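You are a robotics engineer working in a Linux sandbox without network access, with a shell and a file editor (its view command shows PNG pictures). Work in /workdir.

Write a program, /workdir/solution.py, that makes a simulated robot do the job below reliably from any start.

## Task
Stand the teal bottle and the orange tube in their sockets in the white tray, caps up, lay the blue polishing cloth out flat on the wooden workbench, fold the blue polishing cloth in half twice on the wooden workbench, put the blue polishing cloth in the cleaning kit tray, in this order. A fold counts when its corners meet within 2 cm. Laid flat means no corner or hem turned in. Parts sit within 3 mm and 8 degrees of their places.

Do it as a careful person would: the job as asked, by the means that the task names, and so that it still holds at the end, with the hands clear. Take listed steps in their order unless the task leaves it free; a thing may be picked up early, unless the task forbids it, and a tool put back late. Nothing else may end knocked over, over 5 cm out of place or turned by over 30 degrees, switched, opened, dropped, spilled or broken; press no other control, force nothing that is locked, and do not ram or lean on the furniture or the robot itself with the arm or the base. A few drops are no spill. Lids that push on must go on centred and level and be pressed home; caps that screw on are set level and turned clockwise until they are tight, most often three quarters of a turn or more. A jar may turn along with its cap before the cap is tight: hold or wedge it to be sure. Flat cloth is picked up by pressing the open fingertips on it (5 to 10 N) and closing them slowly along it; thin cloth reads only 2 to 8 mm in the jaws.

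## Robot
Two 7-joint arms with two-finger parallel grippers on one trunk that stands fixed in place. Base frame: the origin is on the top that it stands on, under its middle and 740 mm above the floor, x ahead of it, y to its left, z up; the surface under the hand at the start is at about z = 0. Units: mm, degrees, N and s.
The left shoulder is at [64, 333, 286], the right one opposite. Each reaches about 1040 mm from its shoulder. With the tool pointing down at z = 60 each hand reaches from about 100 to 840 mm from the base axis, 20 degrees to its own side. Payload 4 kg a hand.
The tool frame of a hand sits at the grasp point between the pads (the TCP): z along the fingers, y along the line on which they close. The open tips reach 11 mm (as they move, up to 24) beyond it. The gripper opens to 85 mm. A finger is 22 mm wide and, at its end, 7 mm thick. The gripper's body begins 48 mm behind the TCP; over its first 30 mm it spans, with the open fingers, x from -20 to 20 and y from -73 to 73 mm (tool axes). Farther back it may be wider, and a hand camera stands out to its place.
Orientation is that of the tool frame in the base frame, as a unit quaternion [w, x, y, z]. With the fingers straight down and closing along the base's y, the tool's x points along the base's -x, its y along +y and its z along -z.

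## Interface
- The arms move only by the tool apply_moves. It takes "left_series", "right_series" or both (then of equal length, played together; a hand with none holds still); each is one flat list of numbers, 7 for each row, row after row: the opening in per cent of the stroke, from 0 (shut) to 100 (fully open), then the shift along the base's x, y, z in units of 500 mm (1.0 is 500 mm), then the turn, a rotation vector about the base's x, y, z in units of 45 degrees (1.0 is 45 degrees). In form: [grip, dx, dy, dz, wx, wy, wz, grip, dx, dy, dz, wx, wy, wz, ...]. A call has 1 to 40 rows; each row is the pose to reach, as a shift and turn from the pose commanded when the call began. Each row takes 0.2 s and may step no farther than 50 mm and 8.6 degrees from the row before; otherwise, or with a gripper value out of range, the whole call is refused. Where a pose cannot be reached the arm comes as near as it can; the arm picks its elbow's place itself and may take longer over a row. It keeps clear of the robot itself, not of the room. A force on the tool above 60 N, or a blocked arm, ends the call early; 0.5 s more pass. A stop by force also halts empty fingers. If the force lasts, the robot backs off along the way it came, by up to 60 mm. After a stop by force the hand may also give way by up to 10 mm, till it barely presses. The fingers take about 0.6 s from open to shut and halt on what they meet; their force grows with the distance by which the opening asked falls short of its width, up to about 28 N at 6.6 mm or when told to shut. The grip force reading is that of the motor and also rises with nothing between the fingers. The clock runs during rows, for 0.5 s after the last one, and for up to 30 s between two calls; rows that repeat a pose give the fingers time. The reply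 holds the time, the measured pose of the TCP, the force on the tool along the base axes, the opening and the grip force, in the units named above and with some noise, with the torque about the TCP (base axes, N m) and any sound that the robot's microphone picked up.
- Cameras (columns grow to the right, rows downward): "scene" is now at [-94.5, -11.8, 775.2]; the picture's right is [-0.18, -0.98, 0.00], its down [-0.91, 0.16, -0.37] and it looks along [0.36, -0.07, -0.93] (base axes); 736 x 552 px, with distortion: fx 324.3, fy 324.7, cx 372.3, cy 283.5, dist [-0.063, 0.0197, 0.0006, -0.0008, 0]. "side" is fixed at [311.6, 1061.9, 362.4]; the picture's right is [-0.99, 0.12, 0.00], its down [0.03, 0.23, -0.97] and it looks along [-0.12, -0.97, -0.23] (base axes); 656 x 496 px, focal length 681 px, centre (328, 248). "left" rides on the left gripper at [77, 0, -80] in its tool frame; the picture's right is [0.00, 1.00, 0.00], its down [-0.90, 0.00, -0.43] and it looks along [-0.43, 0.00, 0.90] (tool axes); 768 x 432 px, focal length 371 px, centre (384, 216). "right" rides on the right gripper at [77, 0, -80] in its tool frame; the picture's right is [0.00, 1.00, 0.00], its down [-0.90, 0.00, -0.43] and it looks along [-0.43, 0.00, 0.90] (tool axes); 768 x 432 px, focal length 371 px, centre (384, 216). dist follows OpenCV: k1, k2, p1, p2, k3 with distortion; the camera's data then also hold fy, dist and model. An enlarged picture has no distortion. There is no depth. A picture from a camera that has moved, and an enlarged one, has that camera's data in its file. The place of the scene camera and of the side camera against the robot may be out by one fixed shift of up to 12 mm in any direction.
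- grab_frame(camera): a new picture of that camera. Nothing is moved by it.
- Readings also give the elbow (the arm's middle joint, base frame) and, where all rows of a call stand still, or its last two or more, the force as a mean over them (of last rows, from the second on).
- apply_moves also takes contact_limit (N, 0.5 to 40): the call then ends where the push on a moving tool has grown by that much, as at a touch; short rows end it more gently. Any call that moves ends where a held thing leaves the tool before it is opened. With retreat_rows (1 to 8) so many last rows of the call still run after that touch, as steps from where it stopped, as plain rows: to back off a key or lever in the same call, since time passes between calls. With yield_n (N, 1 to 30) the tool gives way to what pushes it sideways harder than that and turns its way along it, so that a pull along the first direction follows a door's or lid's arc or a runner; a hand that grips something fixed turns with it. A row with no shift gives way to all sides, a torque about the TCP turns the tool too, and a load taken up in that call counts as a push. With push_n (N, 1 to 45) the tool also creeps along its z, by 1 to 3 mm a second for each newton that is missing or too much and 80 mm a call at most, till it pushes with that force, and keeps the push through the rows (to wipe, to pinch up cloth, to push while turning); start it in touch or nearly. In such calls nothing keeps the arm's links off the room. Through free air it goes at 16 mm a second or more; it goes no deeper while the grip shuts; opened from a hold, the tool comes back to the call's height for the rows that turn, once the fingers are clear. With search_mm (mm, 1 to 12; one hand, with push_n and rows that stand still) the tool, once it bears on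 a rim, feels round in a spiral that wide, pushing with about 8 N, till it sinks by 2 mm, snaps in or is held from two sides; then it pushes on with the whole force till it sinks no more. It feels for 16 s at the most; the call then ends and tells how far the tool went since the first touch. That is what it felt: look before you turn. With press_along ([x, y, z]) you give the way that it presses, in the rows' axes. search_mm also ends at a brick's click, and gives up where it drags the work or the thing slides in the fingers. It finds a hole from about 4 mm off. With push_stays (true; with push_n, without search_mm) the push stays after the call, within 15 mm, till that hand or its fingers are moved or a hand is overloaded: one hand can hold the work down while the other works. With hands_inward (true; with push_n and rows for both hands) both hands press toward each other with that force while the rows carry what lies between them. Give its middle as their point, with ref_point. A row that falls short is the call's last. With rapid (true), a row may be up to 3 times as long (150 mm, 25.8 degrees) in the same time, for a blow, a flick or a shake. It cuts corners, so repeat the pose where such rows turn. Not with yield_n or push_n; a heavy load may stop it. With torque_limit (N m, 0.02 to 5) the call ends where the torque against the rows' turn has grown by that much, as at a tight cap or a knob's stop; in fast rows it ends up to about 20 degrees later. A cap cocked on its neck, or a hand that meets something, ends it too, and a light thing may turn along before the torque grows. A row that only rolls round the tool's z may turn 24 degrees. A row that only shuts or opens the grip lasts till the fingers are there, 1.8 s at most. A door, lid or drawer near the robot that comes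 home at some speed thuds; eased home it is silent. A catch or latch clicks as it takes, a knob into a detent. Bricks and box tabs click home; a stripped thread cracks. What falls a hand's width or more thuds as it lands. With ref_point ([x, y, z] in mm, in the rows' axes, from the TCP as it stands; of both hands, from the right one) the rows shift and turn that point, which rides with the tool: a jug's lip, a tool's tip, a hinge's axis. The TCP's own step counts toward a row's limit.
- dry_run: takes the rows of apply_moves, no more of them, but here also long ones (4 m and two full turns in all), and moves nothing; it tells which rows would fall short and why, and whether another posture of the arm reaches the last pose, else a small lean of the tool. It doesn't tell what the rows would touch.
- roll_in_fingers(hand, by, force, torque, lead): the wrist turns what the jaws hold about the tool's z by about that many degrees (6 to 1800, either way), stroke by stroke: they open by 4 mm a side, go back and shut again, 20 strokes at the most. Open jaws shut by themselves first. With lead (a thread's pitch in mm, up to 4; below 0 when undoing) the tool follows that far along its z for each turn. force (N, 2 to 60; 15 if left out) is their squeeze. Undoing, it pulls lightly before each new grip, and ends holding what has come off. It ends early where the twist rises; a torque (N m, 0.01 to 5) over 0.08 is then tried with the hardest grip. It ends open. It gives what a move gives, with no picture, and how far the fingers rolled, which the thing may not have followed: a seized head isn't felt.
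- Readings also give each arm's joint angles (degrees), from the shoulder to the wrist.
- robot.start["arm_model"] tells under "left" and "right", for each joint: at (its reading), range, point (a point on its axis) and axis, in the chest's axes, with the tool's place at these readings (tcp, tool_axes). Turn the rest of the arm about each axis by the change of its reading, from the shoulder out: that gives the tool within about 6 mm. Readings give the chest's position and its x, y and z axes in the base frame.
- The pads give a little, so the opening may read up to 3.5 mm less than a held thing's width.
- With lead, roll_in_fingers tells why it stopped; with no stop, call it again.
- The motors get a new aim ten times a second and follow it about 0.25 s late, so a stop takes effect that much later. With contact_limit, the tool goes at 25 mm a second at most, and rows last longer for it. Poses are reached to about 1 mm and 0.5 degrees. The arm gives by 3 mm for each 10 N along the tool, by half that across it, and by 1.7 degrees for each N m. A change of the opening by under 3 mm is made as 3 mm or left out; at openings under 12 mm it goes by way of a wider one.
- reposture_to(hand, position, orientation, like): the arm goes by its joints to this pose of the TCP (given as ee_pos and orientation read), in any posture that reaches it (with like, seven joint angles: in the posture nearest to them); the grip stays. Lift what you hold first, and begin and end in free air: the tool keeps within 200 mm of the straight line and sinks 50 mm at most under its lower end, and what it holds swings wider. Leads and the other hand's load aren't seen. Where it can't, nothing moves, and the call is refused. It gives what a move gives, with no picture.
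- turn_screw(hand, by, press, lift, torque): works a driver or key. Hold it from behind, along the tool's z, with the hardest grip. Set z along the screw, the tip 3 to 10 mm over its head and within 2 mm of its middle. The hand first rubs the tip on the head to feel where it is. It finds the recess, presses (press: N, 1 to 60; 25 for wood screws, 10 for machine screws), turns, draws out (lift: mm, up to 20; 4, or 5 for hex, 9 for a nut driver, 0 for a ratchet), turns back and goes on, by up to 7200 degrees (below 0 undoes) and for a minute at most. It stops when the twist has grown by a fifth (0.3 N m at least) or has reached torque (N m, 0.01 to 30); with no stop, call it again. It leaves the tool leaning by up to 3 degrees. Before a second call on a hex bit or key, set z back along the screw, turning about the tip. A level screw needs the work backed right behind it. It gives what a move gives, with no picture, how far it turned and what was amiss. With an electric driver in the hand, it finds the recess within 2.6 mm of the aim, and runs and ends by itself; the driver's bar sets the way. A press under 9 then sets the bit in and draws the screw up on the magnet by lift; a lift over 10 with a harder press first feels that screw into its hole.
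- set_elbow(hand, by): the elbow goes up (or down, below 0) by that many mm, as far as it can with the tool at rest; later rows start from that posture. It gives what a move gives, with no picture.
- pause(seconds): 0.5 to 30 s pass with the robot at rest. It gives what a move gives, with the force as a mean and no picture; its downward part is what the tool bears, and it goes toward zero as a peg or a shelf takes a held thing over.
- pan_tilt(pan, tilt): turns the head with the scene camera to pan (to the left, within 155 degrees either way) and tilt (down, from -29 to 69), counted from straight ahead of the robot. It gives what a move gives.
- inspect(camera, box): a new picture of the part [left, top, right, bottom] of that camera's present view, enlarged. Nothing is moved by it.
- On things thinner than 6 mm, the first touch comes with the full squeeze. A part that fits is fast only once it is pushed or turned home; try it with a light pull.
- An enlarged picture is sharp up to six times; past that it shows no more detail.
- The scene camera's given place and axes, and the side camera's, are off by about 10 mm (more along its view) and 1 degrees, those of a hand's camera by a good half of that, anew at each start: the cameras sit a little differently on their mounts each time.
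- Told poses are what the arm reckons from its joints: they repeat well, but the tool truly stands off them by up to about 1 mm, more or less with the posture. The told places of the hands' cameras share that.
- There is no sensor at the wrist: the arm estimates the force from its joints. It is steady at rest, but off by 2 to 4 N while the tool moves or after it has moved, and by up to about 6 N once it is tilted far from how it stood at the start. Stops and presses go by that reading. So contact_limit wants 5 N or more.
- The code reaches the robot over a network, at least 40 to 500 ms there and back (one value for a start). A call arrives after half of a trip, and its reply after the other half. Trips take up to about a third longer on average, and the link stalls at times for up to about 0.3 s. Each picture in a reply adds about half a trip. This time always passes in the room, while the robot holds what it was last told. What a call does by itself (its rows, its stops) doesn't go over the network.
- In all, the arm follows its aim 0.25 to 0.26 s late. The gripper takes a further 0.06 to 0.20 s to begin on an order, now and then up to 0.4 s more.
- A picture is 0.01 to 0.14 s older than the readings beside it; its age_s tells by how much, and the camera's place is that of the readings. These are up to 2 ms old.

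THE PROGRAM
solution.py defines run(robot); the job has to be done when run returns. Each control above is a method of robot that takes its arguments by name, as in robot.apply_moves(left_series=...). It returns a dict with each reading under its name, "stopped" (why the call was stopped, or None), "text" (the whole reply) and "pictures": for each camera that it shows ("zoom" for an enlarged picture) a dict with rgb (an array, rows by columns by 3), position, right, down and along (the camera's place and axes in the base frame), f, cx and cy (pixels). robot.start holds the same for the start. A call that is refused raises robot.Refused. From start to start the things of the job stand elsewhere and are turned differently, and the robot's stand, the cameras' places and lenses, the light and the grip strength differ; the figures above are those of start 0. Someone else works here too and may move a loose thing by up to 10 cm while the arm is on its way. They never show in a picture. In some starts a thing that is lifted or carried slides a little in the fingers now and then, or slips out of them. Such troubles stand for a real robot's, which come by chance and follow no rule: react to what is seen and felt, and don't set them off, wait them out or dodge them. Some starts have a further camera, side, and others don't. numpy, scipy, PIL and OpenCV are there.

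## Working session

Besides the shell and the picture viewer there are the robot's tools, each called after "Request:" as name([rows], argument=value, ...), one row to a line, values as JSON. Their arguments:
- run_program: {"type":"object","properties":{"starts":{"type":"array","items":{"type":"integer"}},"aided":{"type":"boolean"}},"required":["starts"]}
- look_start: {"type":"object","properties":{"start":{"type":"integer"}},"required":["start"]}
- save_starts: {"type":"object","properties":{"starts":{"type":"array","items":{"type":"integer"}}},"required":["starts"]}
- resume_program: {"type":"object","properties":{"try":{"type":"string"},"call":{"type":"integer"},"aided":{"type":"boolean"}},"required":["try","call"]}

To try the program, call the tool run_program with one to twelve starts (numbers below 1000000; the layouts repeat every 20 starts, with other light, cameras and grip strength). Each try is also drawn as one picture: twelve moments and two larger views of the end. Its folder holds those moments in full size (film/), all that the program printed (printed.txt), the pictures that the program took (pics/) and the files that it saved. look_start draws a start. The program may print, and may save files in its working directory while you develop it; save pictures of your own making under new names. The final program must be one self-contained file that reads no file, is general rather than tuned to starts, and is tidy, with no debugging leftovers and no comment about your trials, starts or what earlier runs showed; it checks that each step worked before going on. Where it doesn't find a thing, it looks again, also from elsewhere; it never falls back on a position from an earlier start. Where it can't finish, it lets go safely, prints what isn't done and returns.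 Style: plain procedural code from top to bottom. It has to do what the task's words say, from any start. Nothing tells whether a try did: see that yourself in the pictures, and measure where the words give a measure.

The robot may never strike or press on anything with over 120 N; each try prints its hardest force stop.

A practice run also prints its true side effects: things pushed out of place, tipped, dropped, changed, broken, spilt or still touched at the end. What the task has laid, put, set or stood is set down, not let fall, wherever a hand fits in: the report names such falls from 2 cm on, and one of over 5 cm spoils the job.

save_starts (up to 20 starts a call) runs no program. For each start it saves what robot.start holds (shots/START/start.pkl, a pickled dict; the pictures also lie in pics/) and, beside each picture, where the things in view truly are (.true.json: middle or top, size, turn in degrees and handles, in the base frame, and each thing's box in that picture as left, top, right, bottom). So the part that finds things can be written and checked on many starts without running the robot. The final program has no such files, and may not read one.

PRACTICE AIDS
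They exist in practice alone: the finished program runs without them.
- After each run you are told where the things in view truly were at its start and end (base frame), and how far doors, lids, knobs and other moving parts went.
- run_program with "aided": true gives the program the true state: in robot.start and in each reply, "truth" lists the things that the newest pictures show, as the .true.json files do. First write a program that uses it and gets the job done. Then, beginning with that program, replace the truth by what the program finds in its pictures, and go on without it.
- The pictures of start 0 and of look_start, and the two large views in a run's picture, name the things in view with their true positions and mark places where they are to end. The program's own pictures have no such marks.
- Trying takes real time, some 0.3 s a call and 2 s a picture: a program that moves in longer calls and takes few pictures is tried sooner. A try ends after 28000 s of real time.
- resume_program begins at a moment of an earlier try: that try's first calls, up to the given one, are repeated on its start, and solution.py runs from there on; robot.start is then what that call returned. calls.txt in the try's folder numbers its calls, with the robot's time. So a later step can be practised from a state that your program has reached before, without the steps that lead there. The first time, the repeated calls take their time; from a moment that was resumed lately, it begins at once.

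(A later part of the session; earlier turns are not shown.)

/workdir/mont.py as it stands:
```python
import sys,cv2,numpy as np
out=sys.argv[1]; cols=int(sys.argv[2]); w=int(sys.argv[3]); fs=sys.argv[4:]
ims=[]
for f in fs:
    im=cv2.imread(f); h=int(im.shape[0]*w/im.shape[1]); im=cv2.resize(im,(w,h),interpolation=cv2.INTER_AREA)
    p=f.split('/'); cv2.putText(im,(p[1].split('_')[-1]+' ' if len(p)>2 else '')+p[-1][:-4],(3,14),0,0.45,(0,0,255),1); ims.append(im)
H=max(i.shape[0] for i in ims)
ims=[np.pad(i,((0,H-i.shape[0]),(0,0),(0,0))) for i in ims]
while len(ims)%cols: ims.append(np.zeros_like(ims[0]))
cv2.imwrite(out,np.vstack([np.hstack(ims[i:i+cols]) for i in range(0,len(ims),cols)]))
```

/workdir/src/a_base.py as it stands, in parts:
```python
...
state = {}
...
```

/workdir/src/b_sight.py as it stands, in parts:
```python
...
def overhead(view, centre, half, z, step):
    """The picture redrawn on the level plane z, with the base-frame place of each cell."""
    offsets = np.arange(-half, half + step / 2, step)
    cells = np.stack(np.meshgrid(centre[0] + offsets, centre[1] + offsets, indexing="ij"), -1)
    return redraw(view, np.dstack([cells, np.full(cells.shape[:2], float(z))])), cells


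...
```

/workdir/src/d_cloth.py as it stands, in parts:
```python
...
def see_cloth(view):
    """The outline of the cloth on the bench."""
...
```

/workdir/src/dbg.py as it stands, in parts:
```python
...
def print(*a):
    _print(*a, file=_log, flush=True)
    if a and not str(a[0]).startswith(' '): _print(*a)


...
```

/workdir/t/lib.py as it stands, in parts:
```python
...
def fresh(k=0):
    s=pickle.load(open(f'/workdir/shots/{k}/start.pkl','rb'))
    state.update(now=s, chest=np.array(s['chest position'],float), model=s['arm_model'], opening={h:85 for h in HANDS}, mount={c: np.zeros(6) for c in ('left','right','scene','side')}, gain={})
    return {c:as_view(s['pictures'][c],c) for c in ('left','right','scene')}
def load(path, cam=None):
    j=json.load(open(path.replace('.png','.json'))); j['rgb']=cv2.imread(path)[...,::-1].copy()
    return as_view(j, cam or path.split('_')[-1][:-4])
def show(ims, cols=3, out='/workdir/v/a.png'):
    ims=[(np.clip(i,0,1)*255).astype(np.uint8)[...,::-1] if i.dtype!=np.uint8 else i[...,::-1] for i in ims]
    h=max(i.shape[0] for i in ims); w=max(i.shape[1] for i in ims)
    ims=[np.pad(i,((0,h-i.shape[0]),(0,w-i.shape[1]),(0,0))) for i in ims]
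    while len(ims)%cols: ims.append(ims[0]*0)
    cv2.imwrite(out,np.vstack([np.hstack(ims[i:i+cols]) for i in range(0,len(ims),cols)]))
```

```bash
cd /workdir
ls runs | tail -14; for d in runs/031_*; do echo $d; grep -v '^ ' $d/printed.txt | head -20; done | head -150; cat shots/0/*.true.json 2>/dev/null | head -60
```

```text
030_start5
030_start7
031_start0
031_start1
031_start10
031_start11
031_start12
031_start2
031_start4
031_start5
031_start6
031_start7
031_start8
031_start9
runs/031_start0
V ((40, 8, 4, 6), (4, 3.5, 5), ('F', 55, 46, 54, 0, 5))
flat 295 189 2 280 -101 7 564 -113 1 572 156 1 sides 279 290 284 269 shear 1.6
[2.4, 2.7]
fold1 [] along -2 -1 lat -13 -3 = 13 3 z 1 1 1 2
held 2.4 2.7 moved 14 -10 -19 0 z 0 1 1 16
laid2 [] along -79 36 31 12 lat -28 6 14 8 = 121 z 8 1 1 30
free2 [] along -17 13 8 -3 lat 1 -5 5 -1 = 32 z 9 1 1 11
open F4 0  2 [] along -4 10 2 -8 lat -7 -2 8 1 = 22 z 10 1 1 14
pressing F6 2 [] along -6 9 5 -8 lat -7 -3 7 3 = 18 z 2 0 1 3
pressed2 [] along -5 9 5 -9 lat -6 -3 7 2 = 20 z 7 1 1 10
held 6.8
pinch3 [] along -9 13 6 -10 lat -6 -2 7 2 = 37 z 30 1 1 14
tray2 [] along 13 -63 36 14 lat 26 -81 25 30 = 145 z 19 5 5 6
runs/031_start1
V ((40, -4, 2, 6), (4, 3.5, 5), ('F', 55, 58, 66, 7, 5))
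flat 294 186 1 286 -103 7 574 -114 1 572 160 1 sides 279 289 288 274 shear 2.2
[2.4, 2.7]
fold1 [] along -5 0 lat -12 -4 = 13 4 z 1 1 1 2
held 8.9 5.7 moved 18 -14 -16 6 z 0 1 1 7
laid2 [] along -99 44 46 10 lat -34 13 15 6 = 154 z 15 1 1 25
free2 [] along -92 34 36 22 lat -23 9 11 3 = 133 z 13 1 1 26
open F2 1  2 [] along -91 23 31 38 lat -35 13 13 9 = 137 z 6 1 1 16
pressing F5 2 [] along -91 21 32 38 lat -36 13 12 11 = 137 z 6 0 0 6
pressed2 [] along -92 22 33 37 lat -36 13 14 9 = 137 z 6 1 1 13
runs/031_start10
V ((40, 8, 4, 6), (6, 3, 0.5), ('F', 55, 58, 66, 7, 5))
flat 294 186 4 281 -103 7 565 -113 1 571 155 1 sides 279 289 284 268 shear 1.6
[2.4, 2.4]
fold1 [] along -4 -1 lat -15 -5 = 16 5 z 1 1 1 2
held 2.0 4.8 moved 12 -14 -28 -1 z 0 1 1 1
laid2 [] along -69 40 32 -3 lat 6 -9 8 -5 = 111 z 8 1 1 20
free2 [] along -76 37 29 11 lat -2 -3 14 -8 = 113 z 6 1 1 14
open F4 0  2 [] along -42 17 11 14 lat -21 3 20 -3 = 66 z 4 1 1 15
pressing F5 2 [] along -42 17 13 12 lat -21 3 20 -1 = 68 z 4 1 1 12
pressed2 [] along -42 17 12 13 lat -21 3 20 -3 = 68 z 4 1 1 13
runs/031_start11
V ((40, -4, 2, 6), (6, 3, 0.5), ('F', 62, 80, 80, 9, 2))
flat 292 186 2 282 -102 7 567 -112 1 570 156 1 sides 280 288 285 268 shear 2.1
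[2.8, 2.8]
fold1 [] along -4 3 lat -13 -6 = 14 7 z 1 1 1 2
held 2.4 6.0 moved 20 -12 -17 7 z 1 1 1 15
laid2 [] along -22 14 18 -10 lat 3 -3 9 -8 = 45 z 21 1 1 29
free2 [] along -20 12 15 -7 lat 0 -1 10 -9 = 40 z 18 1 1 11
open F2 2  2 [] along -8 5 12 -9 lat 4 -3 6 -7 = 27 z 14 1 1 11
pressing F4 2 [] along -6 2 12 -7 lat 4 -4 4 -4 = 20 z 4 0 2 2
pressed2 [] along -8 4 12 -8 lat 4 -3 4 -6 = 24 z 11 1 1 9
held 12.5
pinch3 [] along -7 2 14 -9 lat 3 1 0 -4 = 27 z 6 1 1 14
tray2 [] along 170 -58 -97 -15 lat 69 -20 -39 -10 = 289 z 5 2 9 5
runs/031_start12
V ((46, 8, 4, 6), (6, 3, 0.5), ('H', 55, 50, 58, 0, 5))
flat 290 184 2 280 -105 7 565 -112 1 567 156 1 sides 278 289 285 268 shear 1.6
[2.4, 2.4]
fold1 [] along -4 2 lat -13 -3 = 14 4 z 1 1 1 2
held 4.0 3.3 moved 17 -18 -21 3 z 1 1 1 24
laid2 [] along -26 16 17 -7 lat -2 0 5 -3 = 48 z 21 1 1 33
free2 [] along -24 9 11 3 lat -4 1 6 -3 = 40 z 19 1 1 11
open F2 1  2 [] along -2 1 5 -4 lat 7 -3 1 -5 = 20 z 17 1 1 9
pressing F9 2 [] along -1 0 7 -5 lat 8 -4 0 -4 = 13 z 4 0 1 1
pressed2 [] along -3 0 7 -5 lat 8 -3 0 -5 = 19 z 14 1 1 6
held 5.3
pinch3 [] along -3 2 1 0 lat 7 1 -1 -6 = 44 z 44 1 18 31
tray2 [] along 40 -119 40 39 lat -6 45 -21 -18 = 173 z 24 27 5 21
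runs/031_start2
V ((46, 8, 4, 6), (4, 3.5, 5), ('F', 62, 80, 80, 9, 2))
flat 292 186 2 281 -104 7 569 -112 1 569 156 1 sides 279 290 288 268 shear 1.7
[2.9, 2.4]
fold1 [] along -4 2 lat -13 -7 = 14 7 z 1 1 1 2
held 1.7 6.5 moved 15 -9 -22 4 z 0 1 1 16
laid2 [] along -28 22 16 -10 lat -4 -7 11 0 = 61 z 35 1 1 29
free2 [] along -15 14 8 -7 lat -1 -9 10 1 = 31 z 8 1 1 10
open F2 1  2 [] along 11 6 -2 -15 lat -11 -7 13 5 = 31 z 5 1 1 13
pressing F4 2 [] along 9 6 0 -15 lat -11 -7 12 6 = 30 z 3 0 1 5
pressed2 [] along 10 7 -1 -15 lat -11 -7 13 5 = 30 z 4 1 1 10
held 9.1
pinch3 [] along 17 3 -8 -12 lat 1 -4 4 0 = 44 z 44 2 19 23
tray2 [] along 140 -52 -61 -27 lat 59 -25 -13 -22 = 213 z 6 20 5 1
runs/031_start4
V ((40, 8, 4, 6), (6, 3, 0.5), ('H', 55, 50, 58, 0, 5))
flat 290 176 2 284 -112 6 569 -112 1 571 152 1 sides 282 288 285 264 shear 1.2
[2.9, 2.9]
fold1 [] along -4 0 lat -14 -3 = 15 3 z 1 1 1 2
held 4.3 4.7 moved 13 -12 -21 1 z 0 1 1 1
laid2 [] along -52 32 24 -4 lat -17 0 13 5 = 85 z 5 1 1 23
free2 [] along -10 9 1 1 lat -3 -5 8 0 = 23 z 14 1 1 14
open F2 0  2 [] along -9 8 0 0 lat -3 -5 8 -1 = 22 z 15 1 1 14
pressing F6 2 [] along -9 6 3 -1 lat -2 -6 8 1 = 16 z 3 0 1 3
pressed2 [] along -9 6 3 -1 lat -3 -5 9 -1 = 19 z 10 1 1 11
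held 2.9
pinch3 [] along 2 1 -6 4 lat 2 -4 4 -1 = 20 z 25 6 7 23
tray2 [] along 31 -100 36 33 lat -3 9 -2 -4 = 137 z 12 5 5 12
runs/031_start5
V ((40, -4, 2, 6), (6, 3, 0.5), ('F', 55, 46, 54, 0, 5))
flat 289 183 1 282 -107 7 567 -112 1 571 157 1 sides 283 290 285 269 shear 1.7
[2.8, 2.5]
fold1 [] along -5 4 lat -13 -5 = 14 6 z 1 1 1 2
held 3.1 5.6 moved 21 -9 -16 7 z 1 1 1 7
laid2 [] along -20 18 16 -14 lat 2 -4 10 -8 = 42 z 20 1 1 24
free2 [] along -18 13 13 -8 lat 2 -5 9 -7 = 36 z 17 1 1 16
open F3 4  2 [] along -8 6 9 -7 lat -2 -4 10 -5 = 26 z 17 1 1 16
pressing F4 2 [] along -8 6 10 -8 lat 0 -6 9 -3 = 25 z 15 0 1 13
pressed2 [] along -8 7 9 -8 lat 0 -6 9 -3 = 25 z 16 1 1 14
held 6.4
pinch3 [] along -12 10 9 -8 lat -1 -3 11 -7 = 37 z 29 1 1 23
tray2 [] along 13 -68 37 19 lat 25 -60 19 16 = 131 z 18 5 5 17
runs/031_start6
V ((46, 8, 4, 6), (6, 3, 0.5), ('F', 55, 58, 66, 7, 5))
flat 289 184 1 280 -105 7 565 -112 1 571 156 1 sides 283 289 285 268 shear 1.7
[2.3, 2.3]
fold1 [] along -6 0 lat -12 -4 = 13 4 z 1 1 1 2
held 2.0 4.0 moved 18 -7 -17 6 z 0 1 1 11
laid2 [] along -45 29 22 -6 lat -1 -1 10 -8 = 78 z 24 1 1 27
free2 [] along -17 12 6 -2 lat -5 -4 8 0 = 35 z 20 1 1 10
open F2 3  2 [] along -5 8 1 -4 lat -9 0 10 0 = 25 z 16 1 1 10
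pressing F4 2 [] along -6 7 4 -5 lat -9 -1 10 0 = 21 z 2 0 2 2
pressed2 [] along -6 8 3 -4 lat -9 -1 10 0 = 25 z 13 1 1 6
held 5.6
pinch3 [] along -2 7 -2 -3 lat -18 6 14 -3 = 44 z 31 1 1 25
tray2 [] along 25 -101 46 30 lat 32 -100 35 33 = 200 z 14 5 5 6
runs/031_start7
V ((40, 8, 4, 6), (4, 3.5, 5), ('F', 62, 80, 80, 9, 2))
flat 293 187 5 278 -101 7 562 -112 1 568 156 2 sides 277 288 284 268 shear 1.3
[2.3, 2.3]
fold1 [] along -4 -1 lat -13 -5 = 14 5 z 1 1 1 2
held 2.3 2.7 moved 14 -18 -21 0 z 1 1 1 26
laid2 [] along -23 12 15 -4 lat -1 -1 2 -1 = 43 z 21 1 1 34
free2 [] along -20 5 10 4 lat -3 1 5 -3 = 35 z 19 1 1 10
open F0 2  2 [] along -2 -2 4 -1 lat 6 -3 1 -5 = 17 z 16 1 1 6
pressing F5 2 [] along -1 -2 4 -1 lat 7 -2 0 -4 = 11 z 4 0 1 1
pressed2 [] along -2 -2 4 0 lat 6 -3 0 -4 = 16 z 14 1 1 6
held 10.1
pinch3 [] along -8 2 6 -1 lat 11 -6 -2 -3 = 21 z 10 1 2 10
TROUBLE slip
runs/031_start8
V ((40, -4, 2, 6), (4, 3.5, 5), ('H', 55, 50, 58, 0, 5))
flat 295 189 1 281 -99 7 566 -113 1 574 158 1 sides 281 288 285 271 shear 1.8
[3.1, 2.4]
fold1 [] along -2 1 lat -12 -6 = 12 6 z 1 1 1 2
held 2.4 1.8 moved 20 -14 -19 9 z 0 1 1 6
laid2 [] along -22 18 19 -14 lat -2 -1 3 -1 = 45 z 19 1 1 23
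free2 [] along -20 14 17 -12 lat -1 1 5 -5 = 40 z 15 1 1 17
open F3 0  2 [] along -5 -4 4 5 lat 7 -3 2 -7 = 20 z 18 1 1 14
pressing F11 2 [] along -3 -5 2 6 lat 8 -3 2 -7 = 19 z 4 0 0 1
pressed2 [] along -4 -4 3 5 lat 8 -3 2 -7 = 18 z 14 1 1 12
held 5.2
pinch3 [] along -5 -2 2 5 lat 10 -2 1 -8 = 32 z 30 1 1 19
tray2 [] along 68 -78 -64 74 lat -55 58 68 -71 = 200 z 24 2 8 13
runs/031_start9
V ((46, 8, 4, 6), (4, 3.5, 5), ('F', 55, 46, 54, 0, 5))
```

```bash
cd /workdir; ls runs/031_start7/pics runs/031_start7/film; grep -n TRUTH runs/031_start7/log.txt | head -20; cat runs/031_start7/pics/*scene*.true.json 2>/dev/null | head -5; python3 - <<'E'
import json,glob
f=sorted(glob.glob('/workdir/shots/0/**/*.true.json',recursive=True))
print(f)
for t in json.load(open(f[0])):
    if 'cloth' in t['name'] or 'tray' in t['name']: print(t)
E
```

```text
runs/031_start7/film:
00_0s.png
01_15s.png
02_19s.png
03_39s.png
04_50s.png
05_57s.png
06_68s.png
07_82s.png
08_94s.png
09_106s.png
10_114s.png
11_122s.png

runs/031_start7/pics:
000_left.json
000_left.png
000_right.json
000_right.png
000_scene.json
000_scene.png
000_side.json
000_side.png
008_scene.json
008_scene.png
020_right.json
020_right.png
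036_right.json
036_right.png
041_right.json
041_right.png
043_right.json
043_right.png
047_right.json
047_right.png
050_right.json
050_right.png
055_right.json
055_right.png
060_right.json
060_right.png
062_right.json
062_right.png
067_right.json
067_right.png
071_right.json
071_right.png
7:  TRUTH [[296, 162, 13], [351, 89, 1], [385, -76, 1], [431, 176, 1]] open 0.36 top 52.0
16:  TRUTH [[293, 187, 5], [278, -101, 7], [562, -112, 1], [568, 156, 2]] open 0.95 top 14.0
29:  TRUTH [[476, 178, 1], [459, -114, 1], [458, -119, 1], [471, 165, 2]] open 0.46 top 24.0
35:  TRUTH [[474, 164, 1], [466, -96, 1], [469, -99, 1], [473, 165, 26]] open 0.43 top 26.0
38:  TRUTH [[471, 61, 77], [467, -96, 1], [469, -99, 1], [470, 51, 98]] open 0.32 top 102.0
41:  TRUTH [[470, -61, 21], [468, -96, 1], [471, -99, 1], [469, -80, 34]] open 0.25 top 41.0
45:  TRUTH [[467, -73, 19], [469, -98, 1], [473, -103, 1], [466, -97, 10]] open 0.25 top 32.0
50:  TRUTH [[473, -105, 16], [464, -105, 1], [467, -111, 1], [462, -106, 6]] open 0.25 top 22.0
53:  TRUTH [[474, -106, 4], [465, -104, 0], [467, -110, 1], [463, -105, 1]] open 0.25 top 22.0
56:  TRUTH [[473, -105, 14], [464, -104, 1], [467, -111, 1], [463, -106, 6]] open 0.25 top 22.0
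61:  TRUTH [[473, -105, 14], [464, -104, 1], [467, -111, 1], [463, -106, 6]] open 0.25 top 22.0
64:  TRUTH [[461, -93, 10], [444, -102, 1], [447, -106, 2], [447, -99, 10]] open 0.16 top 38.0
['/workdir/shots/0/pics/000_left.true.json', '/workdir/shots/0/pics/000_right.true.json', '/workdir/shots/0/pics/000_scene.true.json', '/workdir/shots/0/pics/000_side.true.json']Traceback (most recent call last):
  File "<stdin>", line 5, in <module>
TypeError: string indices must be integers, not 'str'
```

```bash
cd /workdir; python3 mont.py v/a.png 3 640 $(ls runs/031_start7/pics/*_right.png | grep -v 000_ | head -12)
```

```text
(no output)
```

View /workdir/v/a.png

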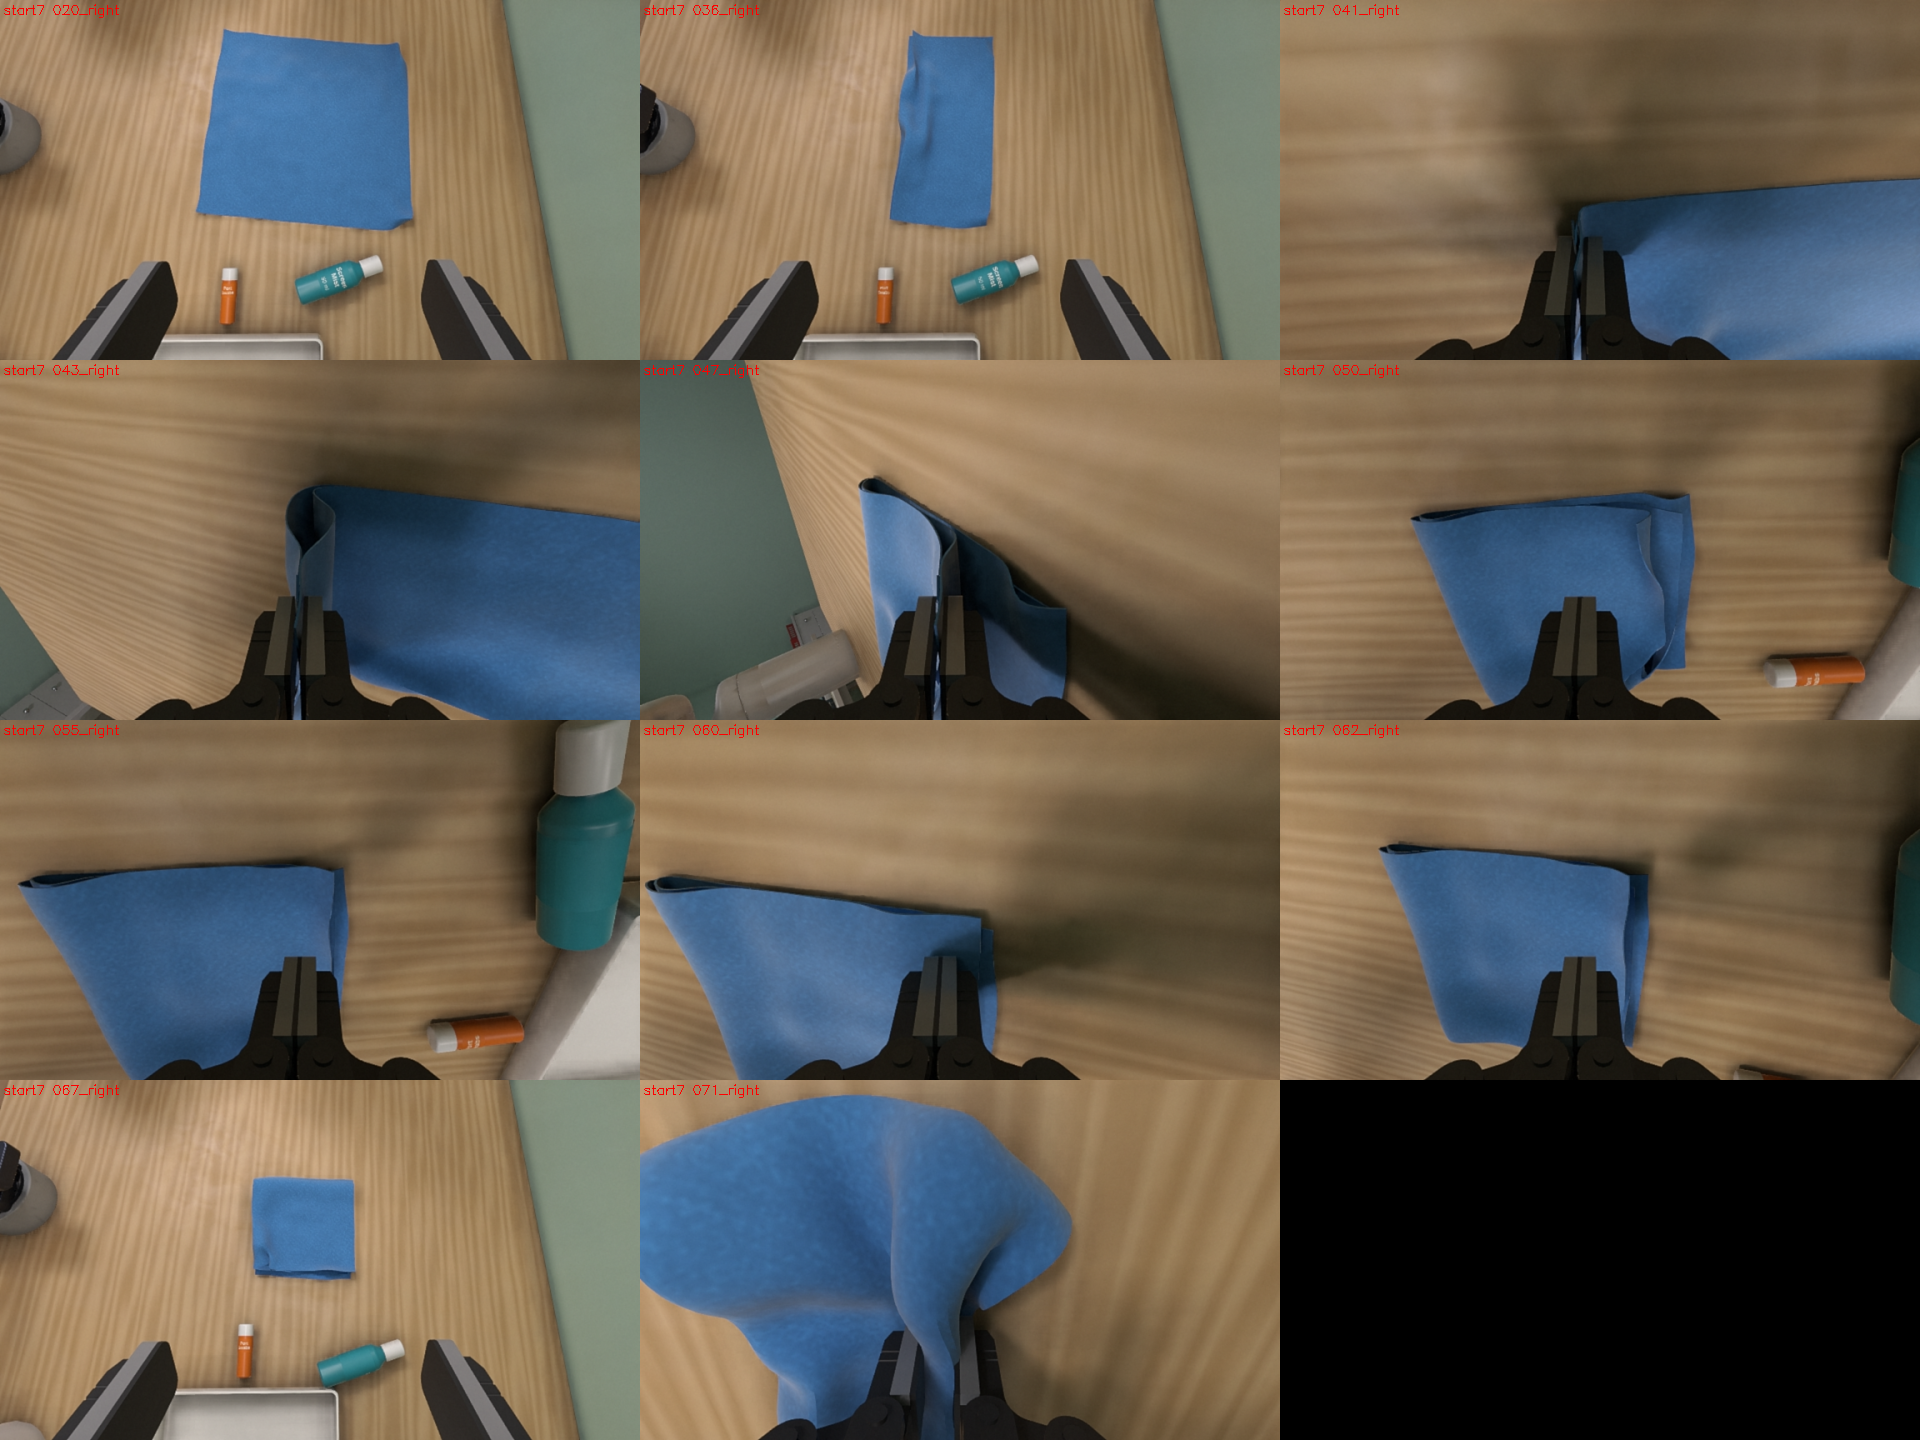

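```bash
cd /workdir; for d in runs/030_*; do echo $d; grep -v '^ ' $d/printed.txt | grep -v -E '^flat|^\[' | head -20; done; sed -n '/def to_tray3/,/^def run/p' t/b14.py; sed -n '/def to_tray2/,/^def run/p' t/b10.py
```

```text
runs/030_start1
V ((44, 25, 16), (('open', 8, 5), ('open', 2, 5)), ('S', 34, 80, 8))
fold1 [] along -5 -1 lat -12 -4 = 13 4 z 1 1 1 2
held 4.1 3.5 moved 14 -24 -27 4 z 1 1 1 26
laid2 [] along -27 20 22 -15 lat 4 3 4 -11 = 54 z 15 1 1 37
free2 [] along -30 12 14 3 lat 2 1 2 -5 = 46 z 15 1 1 9
open8/5 F1 0  2 [] along -11 5 7 -2 lat 1 1 2 -4 = 27 z 21 1 1 9
open2/5 F2 1  2 [] along -8 4 6 -3 lat 1 0 2 -3 = 22 z 18 1 1 9
held 6.8
pinch3 [] along -7 2 4 2 lat -2 1 -1 2 = 60 z 62 4 3 17
trayS [] along 3 -7 -3 7 lat 18 -17 -9 8 = 41 z 23 5 5 5
runs/030_start11
V ((44, 55, 21), (('slide', 20, 12), ('open', 4, 5)), ('B', 32, 68, 0))
fold1 [] along -3 0 lat -12 -5 = 12 5 z 1 1 1 2
held 3.6 5.2 moved 15 -23 -26 5 z 1 1 1 29
laid2 [] along -29 17 19 -7 lat -2 4 7 -8 = 52 z 21 1 1 37
free2 [] along -21 6 9 6 lat -3 2 6 -6 = 34 z 15 1 1 9
slide20/12 F0 2  2 [] along 6 -6 -4 4 lat -3 2 7 -6 = 23 z 19 1 1 6
open4/5 F1 5  2 [] along 4 -4 -5 6 lat -2 -1 6 -4 = 20 z 18 1 1 6
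held 5.2
pinch3 [] along 19 -19 -13 13 lat 2 4 -7 1 = 49 z 33 3 10 25
trayB [] along 0 1 -1 0 lat 10 -5 -10 6 = 30 z 27 5 5 20
runs/030_start5
V ((44, 42, 19), (('open', 4, 5), ('slide', 20, 8)), ('S', 34, 80, 8))
fold1 [] along -5 -1 lat -15 -2 = 16 2 z 1 1 1 2
held 10.9 2.8 moved -12 -23 -23 -2 z 1 1 1 2
laid2 [] along -80 42 45 -7 lat -51 19 21 11 = 146 z 18 1 1 21
free2 [] along -93 27 30 36 lat -49 20 21 8 = 143 z 16 1 1 24
open4/5 F3 1  2 [] along -46 7 12 28 lat -71 24 27 20 = 118 z 8 1 1 18
slide20/8 F3 2  2 [] along -32 -3 6 30 lat -67 20 24 23 = 110 z 8 1 1 16
runs/030_start7
V ((38, 55, 21), (('slide', 20, 12), ('open', 4, 5)), ('B', 32, 68, 0))
fold1 [] along -4 -1 lat -14 -5 = 15 5 z 1 1 1 2
held 3.1 4.8 moved 12 -21 -25 -2 z 1 1 1 22
laid2 [] along -25 16 17 -8 lat 0 1 4 -5 = 46 z 20 1 1 31
free2 [] along -23 9 14 0 lat -2 -1 3 0 = 40 z 16 1 1 9
slide20/12 F0 0  2 [] along -11 5 10 -4 lat -2 -1 3 0 = 27 z 18 1 1 8
open4/5 F-2 3  2 [] along -11 5 11 -4 lat 0 -1 2 -1 = 27 z 17 1 1 8
held 5.2
pinch3 [] along -19 9 13 -2 lat -2 0 4 -2 = 36 z 17 1 1 10
trayB [] along -31 24 14 -6 lat 2 -2 6 -6 = 57 z 20 5 5 11
def to_tray3(Q, kind, inset, w, shut, centre):
    C0 = state['true']; S = C0[:, :2].mean(0); way2 = state['way2']
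    if max(np.linalg.norm(p - q) for p in C0 for q in C0) > 45: return
    if kind == 'S':
        lead = unit(S - Q[1]); way = unit([1, -1]); yaw = heading(lead) - 90; end = -135
        grab({'right': S - inset * lead}, {'right': attitude(yaw)}, w, 9, {'right': shut})
    else:
        lead = toward(heading(Q[0] - Q[1]) + 90); way = np.array([1., 0]); yaw = heading(lead) - 90; end = -90
        nip({'right': ((Q[0] + Q[1]) / 2, -lead, inset + w / 2, w, attitude(yaw))}, 10)
    spin = end - yaw
    look('right'); print('held', gap('right')); report('pinch3', way2)
    R = attitude(end); e = (205 if kind == 'S' else 145) / 2 - 32; hz = 178 if kind == 'S' else 125
    def L(x, z, a): return tip_leg('right', at(centre + x * way, z), tipped(R, way, a))
    x0 = -105 if kind == 'S' else -150
    if travel({'right': [tip_leg('right', at(tip_of('right'), hz + 35), pose('right')[1]), tip_leg("right", at((tip_of("right")[:2] + centre + x0 * way) / 2, hz + 35), attitude(yaw + spin / 2)), L(x0, hz + 40, 25), L(x0 + 5, hz + 5, 28)]}, speed=140): raise Trouble('slip')
    look('right')
    travel({'right': [L(-45, hz * .8, 25), L(e - 40, 62, 18), L(e, 20, 14)]}, speed=110)
    let_go({'right': R}, way * .3, 40)
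    view_from(at(centre, 0), -60, -20, 330)
    C = state['true'][:, :2]; c, s = toward(-spin); C = (C - C.mean(0)) @ np.array([[c, s], [-s, c]]) + S
    state['true'] = np.c_[C, state['true'][:, 2]]; report('tray' + kind, way2)


ORDER = [0, 1, 2, 4, 5, 6, 7, 8, 9, 10, 11, 12]
WALL = 660


def run(robot):
def to_tray2(Q, kind, inset, w, shut, centre):
    C0 = state['true']; S = C0[:, :2].mean(0); way2 = state['way2']
    if max(np.linalg.norm(p - q) for p in C0 for q in C0) > 50: return
    i = int(np.argmax(np.linalg.norm(Q - S, axis=1))); O = Q[i]
    M, K = sorted((Q[i - 1], Q[(i + 1) % 4]), key=lambda p: p @ way2)
    a, b = {'O': (O, O), 'M': (O, M), 'K': (O, K)}[kind]
    lead = unit((a + b) / 2 - Q.mean(0)); way = unit([1, -1]) if kind == 'O' else np.array([1., 0])
    spin = wrap(heading(way) - heading(lead))
    yaw = min((heading(lead) + 90 + k * 180 for k in (-2, -1, 0, 1)), key=lambda y: max(abs(y + 50), abs(y + spin + 50)))
    grab({'right': (a + b) / 2 - inset * lead}, {'right': attitude(yaw)}, w, 9, {'right': shut})
    R = attitude(yaw + spin); e = (205 if kind == 'O' else 145) / 2 + 10 - inset; hz = 175 if kind == 'O' else 135
    def L(x, z, a): return tip_leg('right', at(centre + x * way, z), tipped(R, way, a))
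    if travel({'right': [tip_leg('right', at(tip_of('right'), hz + 35), pose('right')[1]), tip_leg("right", at((tip_of("right")[:2] + centre - 150 * way) / 2, hz + 35), attitude(yaw + spin / 2)), L(-150, hz + 40, 22), L(-140, hz, 25)]}, speed=140): raise Trouble('slip')
    look('right')
    travel({'right': [L(-70, hz * .8, 22), L(e - 45, 58, 15), L(e, 16, 12)]}, speed=110)
    let_go({'right': R}, way * .3, w * .6)
    view_from(at(centre, 0), -60, -20, 330)
    C = state['true'][:, :2]; c, s = toward(-spin); C = (C - C.mean(0)) @ np.array([[c, s], [-s, c]]) + S
    state['true'] = np.c_[C, state['true'][:, 2]]; report('tray' + kind, way2)


WALL = 675
ORDER = [0, 1, 2, 4, 5, 6, 7, 8, 9, 10, 11, 12]


def run(robot):
```

```bash
cd /workdir; for r in 020 024 029; do for d in runs/${r}_*; do echo $d; grep -v '^ ' $d/printed.txt | grep -E '^V|fold|tray|TROUB' | cut -c1-110; done; done; python3 - <<'E'
import json,glob
f=sorted(glob.glob('/workdir/shots/0/**/*.true.json',recursive=True))
t=json.load(open(f[2]))
print(type(t), t.keys())
for k,v in t.items():
    if isinstance(v,list):
        for x in v:
            if 'cloth' in str(x) or 'tray' in str(x): print(x)
    else: print(k,v)
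E
```

```text
runs/020_start0
V ((60, 9, (0, 0)), (66, 10, 18), (44, 68, 0))
fold1 [] along 5 8 lat -11 -7 = 12 11 z 7 8 9 4
fold2 [] along 4 4 -11 3 lat 11 1 -14 2 = 30 z 1 11 7 1
tray [] along -12 6 0 6 lat 14 -30 -1 17 = 49 z 5 13 14 5
runs/020_start1
V ((68, 9, (0, 0)), (74, 10, 18), (50, 80, 0))
fold1 [] along 6 6 lat -11 -10 = 13 12 z 5 8 9 3
fold2 [] along 7 1 -12 4 lat 11 -3 -6 -2 = 26 z 1 11 8 1
tray [] along -8 12 0 -4 lat 11 -1 -5 -5 = 25 z 5 15 16 6
runs/020_start10
V ((68, 9, (-4, 4)), (66, 10, 28), (50, 80, 0))
fold1 [] along 6 8 lat -12 -9 = 14 12 z 6 8 9 3
fold2 [] along 4 1 -9 4 lat 15 -2 -16 2 = 35 z 1 12 12 2
tray [] along 16 -3 -6 -6 lat 14 -2 -12 1 = 37 z 5 17 19 5
runs/020_start11
V ((60, 9, (-4, 4)), (74, 10, 28), (44, 68, 22))
fold1 [] along -11 33 lat -29 -22 = 33 41 z 1 1 10 10
fold2 [] along -1 9 -22 14 lat 5 11 -22 6 = 47 z 1 1 7 1
tray [] along -32 18 -10 24 lat 2 10 -10 -2 = 56 z 5 5 12 6
runs/020_start12
V ((68, 9, (-4, 4)), (82, 10, 28), (50, 80, 22))
fold1 [] along 4 6 lat -11 -9 = 12 11 z 6 8 9 3
fold2 [] along -7 9 12 -13 lat 3 0 19 -22 = 49 z 1 3 8 1
tray [] along -8 20 12 -24 lat 4 -1 13 -17 = 49 z 5 8 18 5
runs/020_start2
V ((60, 9, (0, 0)), (82, 10, 18), (44, 68, 22))
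fold1 [] along 3 5 lat -12 -13 = 13 16 z 9 8 1 5
fold2 [] along -1 9 -5 -3 lat -7 10 -2 -1 = 20 z 1 9 4 1
tray [] along 3 7 -5 -4 lat 17 -6 -8 -4 = 27 z 5 14 12 6
runs/020_start4
V ((68, 9, (0, 0)), (66, 10, 18), (50, 80, 22))
fold1 [] along 7 5 lat -13 -11 = 15 12 z 7 7 7 3
fold2 [] along 7 4 -12 1 lat 9 2 -2 -8 = 22 z 1 9 4 1
tray [] along 12 0 -14 2 lat 14 -2 -4 -7 = 31 z 5 14 8 5
runs/020_start5
V ((60, 9, (4, -4)), (74, 10, 18), (44, 68, 0))
fold1 [] along 9 5 lat -11 -11 = 15 12 z 6 7 8 3
fold2 [] along -1 12 -6 -5 lat 5 6 -4 -7 = 23 z 1 10 10 1
tray [] along -7 11 -2 -3 lat 2 6 -4 -3 = 21 z 5 14 15 6
runs/020_start6
V ((68, 9, (4, -4)), (82, 10, 18), (50, 80, 0))
fold1 [] along 4 6 lat -12 -14 = 13 16 z 8 7 1 4
fold2 [] along 36 1 -18 -19 lat 7 11 11 -29 = 65 z 1 3 1 1
tray [] along 42 -12 -20 -10 lat 8 6 12 -26 = 63 z 5 12 8 5
runs/020_start7
V ((60, 9, (4, -4)), (66, 10, 28), (44, 68, 22))
fold1 [] along 9 3 lat -9 -8 = 14 9 z 9 7 8 4
fold2 [] along 26 -3 -16 -6 lat 23 -4 -7 -11 = 52 z 1 10 6 1
tray [] along 26 1 -12 -14 lat 20 -6 -5 -10 = 50 z 5 14 12 5
runs/020_start8
V ((68, 9, (4, -4)), (74, 10, 28), (50, 80, 22))
fold1 [] along 4 8 lat -11 -11 = 13 14 z 10 8 9 5
TROUBLE slip
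runs/020_start9
V ((60, 9, (-4, 4)), (82, 10, 28), (44, 68, 0))
fold1 [] along -11 9 lat -18 -17 = 23 20 z 3 8 2 13
fold2 [] along 15 23 -21 -17 lat 19 22 -25 -16 = 65 z 1 6 1 1
tray [] along 10 22 -18 -14 lat 18 10 -21 -8 = 51 z 5 13 6 5
runs/024_start0
V ((68, 9, (0, 0), 0), (72, 14, (5, 5)), (50, 80, 10))
fold1 [] along 5 8 lat -13 -7 = 14 11 z 8 8 12 4
fold2 [] along 4 4 -11 3 lat -2 15 6 -18 = 34 z 1 9 10 1
tray [] along 19 -2 -12 -5 lat 0 10 4 -14 = 33 z 5 13 15 5
runs/024_start1
V ((68, 9, (0, 0), 0), (72, 14, (5, 5)), (50, 80, 15))
fold1 [] along 3 7 lat -11 -5 = 16 9 z 25 8 12 14
fold2 [] along 7 1 -9 0 lat 16 0 -13 -2 = 35 z 1 13 13 4
TROUBLE slip
runs/024_start10
V ((68, 9, (0, 0), 0), (56, 10, (0, 0)), (50, 80, 15))
fold1 [] along 5 16 lat -14 -12 = 15 20 z 8 7 11 4
TROUBLE slip
runs/024_start11
V ((68, 9, (0, 0), 0), (60, 12, (6, 6)), (36, 76, 12))
fold1 [] along 6 12 lat -13 -7 = 14 15 z 6 7 12 3
TROUBLE slip
runs/024_start12
V ((68, 9, (0, 0), 0), (66, 16, (6, 6)), (58, 84, 19))
fold1 [] along 6 5 lat -14 -6 = 15 9 z 5 9 13 2
TROUBLE slip
runs/024_start2
V ((76, 9, (-4, -4), 4.5), (72, 14, (5, 5)), (36, 76, 12))
fold1 [] along -3 -7 lat -10 -6 = 11 10 z 9 7 12 10
fold2 [] along 16 5 -11 -9 lat 4 8 9 -21 = 35 z 1 8 10 1
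tray [] along 15 4 -5 -15 lat 13 -3 5 -14 = 40 z 5 14 16 5
runs/024_start4
V ((68, 9, (0, 0), 0), (72, 14, (7, 7)), (58, 84, 19))
fold1 [] along 5 8 lat -15 -9 = 17 13 z 9 8 13 4
fold2 [] along 9 4 -9 -5 lat 8 8 0 -16 = 27 z 1 9 10 1
tray [] along -34 18 13 2 lat 22 -8 -8 -6 = 61 z 22 12 20 6
runs/024_start5
V ((68, 9, (0, 0), 0), (72, 14, (7, 7)), (50, 80, 10))
fold1 [] along 4 4 lat -11 -6 = 12 9 z 10 8 13 6
TROUBLE slip
runs/024_start6
V ((76, 9, (-4, -4), 4.5), (72, 14, (7, 7)), (50, 80, 15))
fold1 [] along -3 -6 lat -10 -4 = 11 8 z 9 9 13 11
fold2 [] along 17 0 -12 -5 lat 11 -6 -10 5 = 36 z 1 1 5 4
tray [] along 16 -8 -34 26 lat -5 6 -9 9 = 65 z 5 5 17 5
runs/024_start7
V ((68, 9, (0, 0), 0), (72, 14, (9, 9)), (36, 76, 12))
fold1 [] along 6 6 lat -12 -5 = 14 8 z 8 9 12 4
TROUBLE slip
runs/024_start8
V ((68, 9, (0, 0), 0), (72, 14, (9, 9)), (58, 84, 19))
fold1 [] along 8 6 lat -10 -7 = 16 10 z 19 9 13 8
TROUBLE slip
runs/024_start9
V ((76, 9, (-4, -4), 4.5), (72, 14, (9, 9)), (50, 80, 10))
fold1 [] along 2 -6 lat -5 -3 = 6 9 z 7 7 1 5
TROUBLE slip
runs/029_start0
V (6, (68, 9, (0, 0), (0, 0)), ('R', 42, 8, 30, 26))
fold1 [] along 47 19 lat -9 -27 = 48 34 z 11 1 9 17
fold2 [] along 4 16 0 -18 lat 43 7 -30 -19 = 76 z 3 10 24 6
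runs/029_start1
V (14, (68, 9, (0, 0), (0, 0)), ('R', 42, 8, 30, 26))
fold1 [] along 7 58 lat -19 -18 = 20 61 z 1 11 12 1
fold2 [] along 26 12 -1 -38 lat 37 20 -32 -25 = 89 z 1 31 33 1
runs/029_start10
V (0, (76, 9, (0, -8), (0, 4.5)), ('R', 68, -16, 42, 44))
fold1 [] along 9 -15 lat 0 2 = 10 16 z 12 9 13 7
fold2 [] along 2 8 2 -12 lat -1 -12 8 4 = 27 z 1 14 14 4
runs/029_start11
V (0, (76, 9, (0, -8), (0, 4.5)), ('R', 68, -16, 42, 44))
fold1 [] along 10 -12 lat 3 1 = 12 13 z 12 8 13 7
fold2 [] along 12 -12 18 -18 lat 10 -21 2 8 = 40 z 1 1 8 1
runs/029_start12
V (0, (76, 9, (0, -8), (0, 4.5)), ('R', 42, 8, 30, 26))
fold1 [] along 21 -7 lat 3 23 = 21 29 z 2 20 4 5
fold2 [] along 10 -10 10 -11 lat 16 -11 11 -16 = 45 z 1 31 13 1
runs/029_start2
V (24, (68, 9, (0, 0), (0, 0)), ('R', 42, 8, 30, 26))
fold1 [] along 3 34 lat -13 -17 = 14 39 z 12 11 10 6
fold2 [] along -12 -31 69 -25 lat 68 24 -54 -38 = 147 z 1 10 4 1
runs/029_start4
V (0, (76, 9, (0, -8), (0, 4.5)), (66, 18))
fold1 [] along 4 -14 lat -3 3 = 6 15 z 10 9 14 7
fold2 [] along 9 -2 -5 -2 lat 4 -3 8 -10 = 20 z 1 9 10 1
runs/029_start5
V (0, (76, 9, (0, -8), (0, 4.5)), (66, 18))
fold1 [] along 6 -12 lat 1 -8 = 7 16 z 11 7 13 8
fold2 [] along 22 -11 -3 -9 lat 15 -22 12 -5 = 50 z 1 9 12 1
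runs/029_start6
V (0, (76, 9, (0, -8), (0, 4.5)), (66, 18))
fold1 [] along 7 -12 lat -4 1 = 9 13 z 10 9 14 6
fold2 [] along 12 -4 -15 7 lat -6 10 14 -18 = 40 z 1 7 11 1
runs/029_start7
V (0, (76, 9, (-4, -4), (4.5, 4.5)), (66, 18))
TROUBLE slip
runs/029_start8
V (0, (76, 9, (-4, -4), (4.5, 4.5)), (66, 18))
fold1 [] along -7 11 lat -20 -14 = 23 19 z 4 10 16 11
fold2 [] along 18 1 -19 0 lat -8 7 -6 7 = 39 z 1 11 13 1
runs/029_start9
V (0, (76, 9, (-4, -4), (4.5, 4.5)), (66, 18))
fold1 [] along -5 2 lat -13 -11 = 15 12 z 6 8 13 12
fold2 [] along 6 5 -18 7 lat 13 0 -20 8 = 42 z 1 11 11 1
<class 'dict'> dict_keys(['time_s', 'things'])
time_s 0.0
{'name': 'blue polishing cloth', 'centre': [364.0, 90.0, 16.0], 'corners': [[288.0, 146.0, 1.0], [385.0, -76.0, 1.0], [459.0, 14.0, 1.0], [431.0, 176.0, 1.0]], 'top_z': 52.0, 'own_corners': [[296.0, 162.0, 13.0], [351.0, 89.0, 1.0], [385.0, -76.0, 1.0], [431.0, 176.0, 1.0]], 'lies_open': 0.36, 'box': [264, 204, 360, 269]}
{'name': 'cleaning kit tray', 'top': [340.0, -353.0, 4.0], 'size': [198.0, 200.0], 'yaw': 90.0}
{'name': 'cleaning kit tray', 'centre': [340.0, -385.0, 15.0], 'size': [270.0, 210.0, 30.0], 'yaw': -90.0, 'tilt': 0, 'foot_top_z': [0.0, 30.0], 'box': [417, 184, 533, 265]}
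```

```bash
cd /workdir; cat t/lib.py; cat > /tmp/q.py <<'E'
exec(open('/workdir/t/lib.py').read())
ims=[]
for k in (7,12,4):
    fresh(0); state['gain']={}; load(f'/workdir/runs/031_start{k}/pics/000_right.png')
    F=sorted(glob.glob(f'/workdir/runs/031_start{k}/pics/*_right.png'))
    for f in F[1:3]:
        v=load(f)
        im=overhead(v,(425,35),180,1,0.6)[0][::-1,::-1].copy()
        g=cv2.GaussianBlur(im,(0,0),1.2); ims.append(np.clip((g-0.35)*1.8+0.45,0,1))
        o=see_cloth(v)
        if f==F[1]: print(k,[ (x,round(np.ptp(o[np.abs(o[:,0]-x)<1.1][:,1]))) for x in range(310,580,20) if (np.abs(o[:,0]-x)<1.1).any()])
show(ims[::2]+ims[1::2],3)
E
python3 /tmp/q.py
```

```text
import pickle, glob, json, time, numpy as np, cv2
exec(''.join(open(f).read() for f in sorted(glob.glob('/workdir/src/[a-z]_*.py'))))
np.set_printoptions(precision=2, suppress=True, linewidth=160)
def fresh(k=0):
    s=pickle.load(open(f'/workdir/shots/{k}/start.pkl','rb'))
    state.update(now=s, chest=np.array(s['chest position'],float), model=s['arm_model'], opening={h:85 for h in HANDS}, mount={c: np.zeros(6) for c in ('left','right','scene','side')}, gain={})
    return {c:as_view(s['pictures'][c],c) for c in ('left','right','scene')}
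def load(path, cam=None):
    j=json.load(open(path.replace('.png','.json'))); j['rgb']=cv2.imread(path)[...,::-1].copy()
    return as_view(j, cam or path.split('_')[-1][:-4])
def show(ims, cols=3, out='/workdir/v/a.png'):
    ims=[(np.clip(i,0,1)*255).astype(np.uint8)[...,::-1] if i.dtype!=np.uint8 else i[...,::-1] for i in ims]
    h=max(i.shape[0] for i in ims); w=max(i.shape[1] for i in ims)
    ims=[np.pad(i,((0,h-i.shape[0]),(0,w-i.shape[1]),(0,0))) for i in ims]
    while len(ims)%cols: ims.append(ims[0]*0)
    cv2.imwrite(out,np.vstack([np.hstack(ims[i:i+cols]) for i in range(0,len(ims),cols)]))
7 [(310, 296), (330, 295), (350, 295), (370, 294), (390, 294), (410, 294), (430, 293), (450, 293), (470, 293), (490, 293), (510, 293), (530, 292), (550, 283)]
12 [(310, 279), (330, 279), (350, 278), (370, 276), (390, 277), (410, 276), (430, 276), (450, 277), (470, 277), (490, 277), (510, 277), (530, 278), (550, 275)]
4 [(310, 287), (330, 289), (350, 289), (370, 287), (390, 287), (410, 287), (430, 287), (450, 287), (470, 287), (490, 289), (510, 290), (530, 290), (550, 286), (570, 260)]
```

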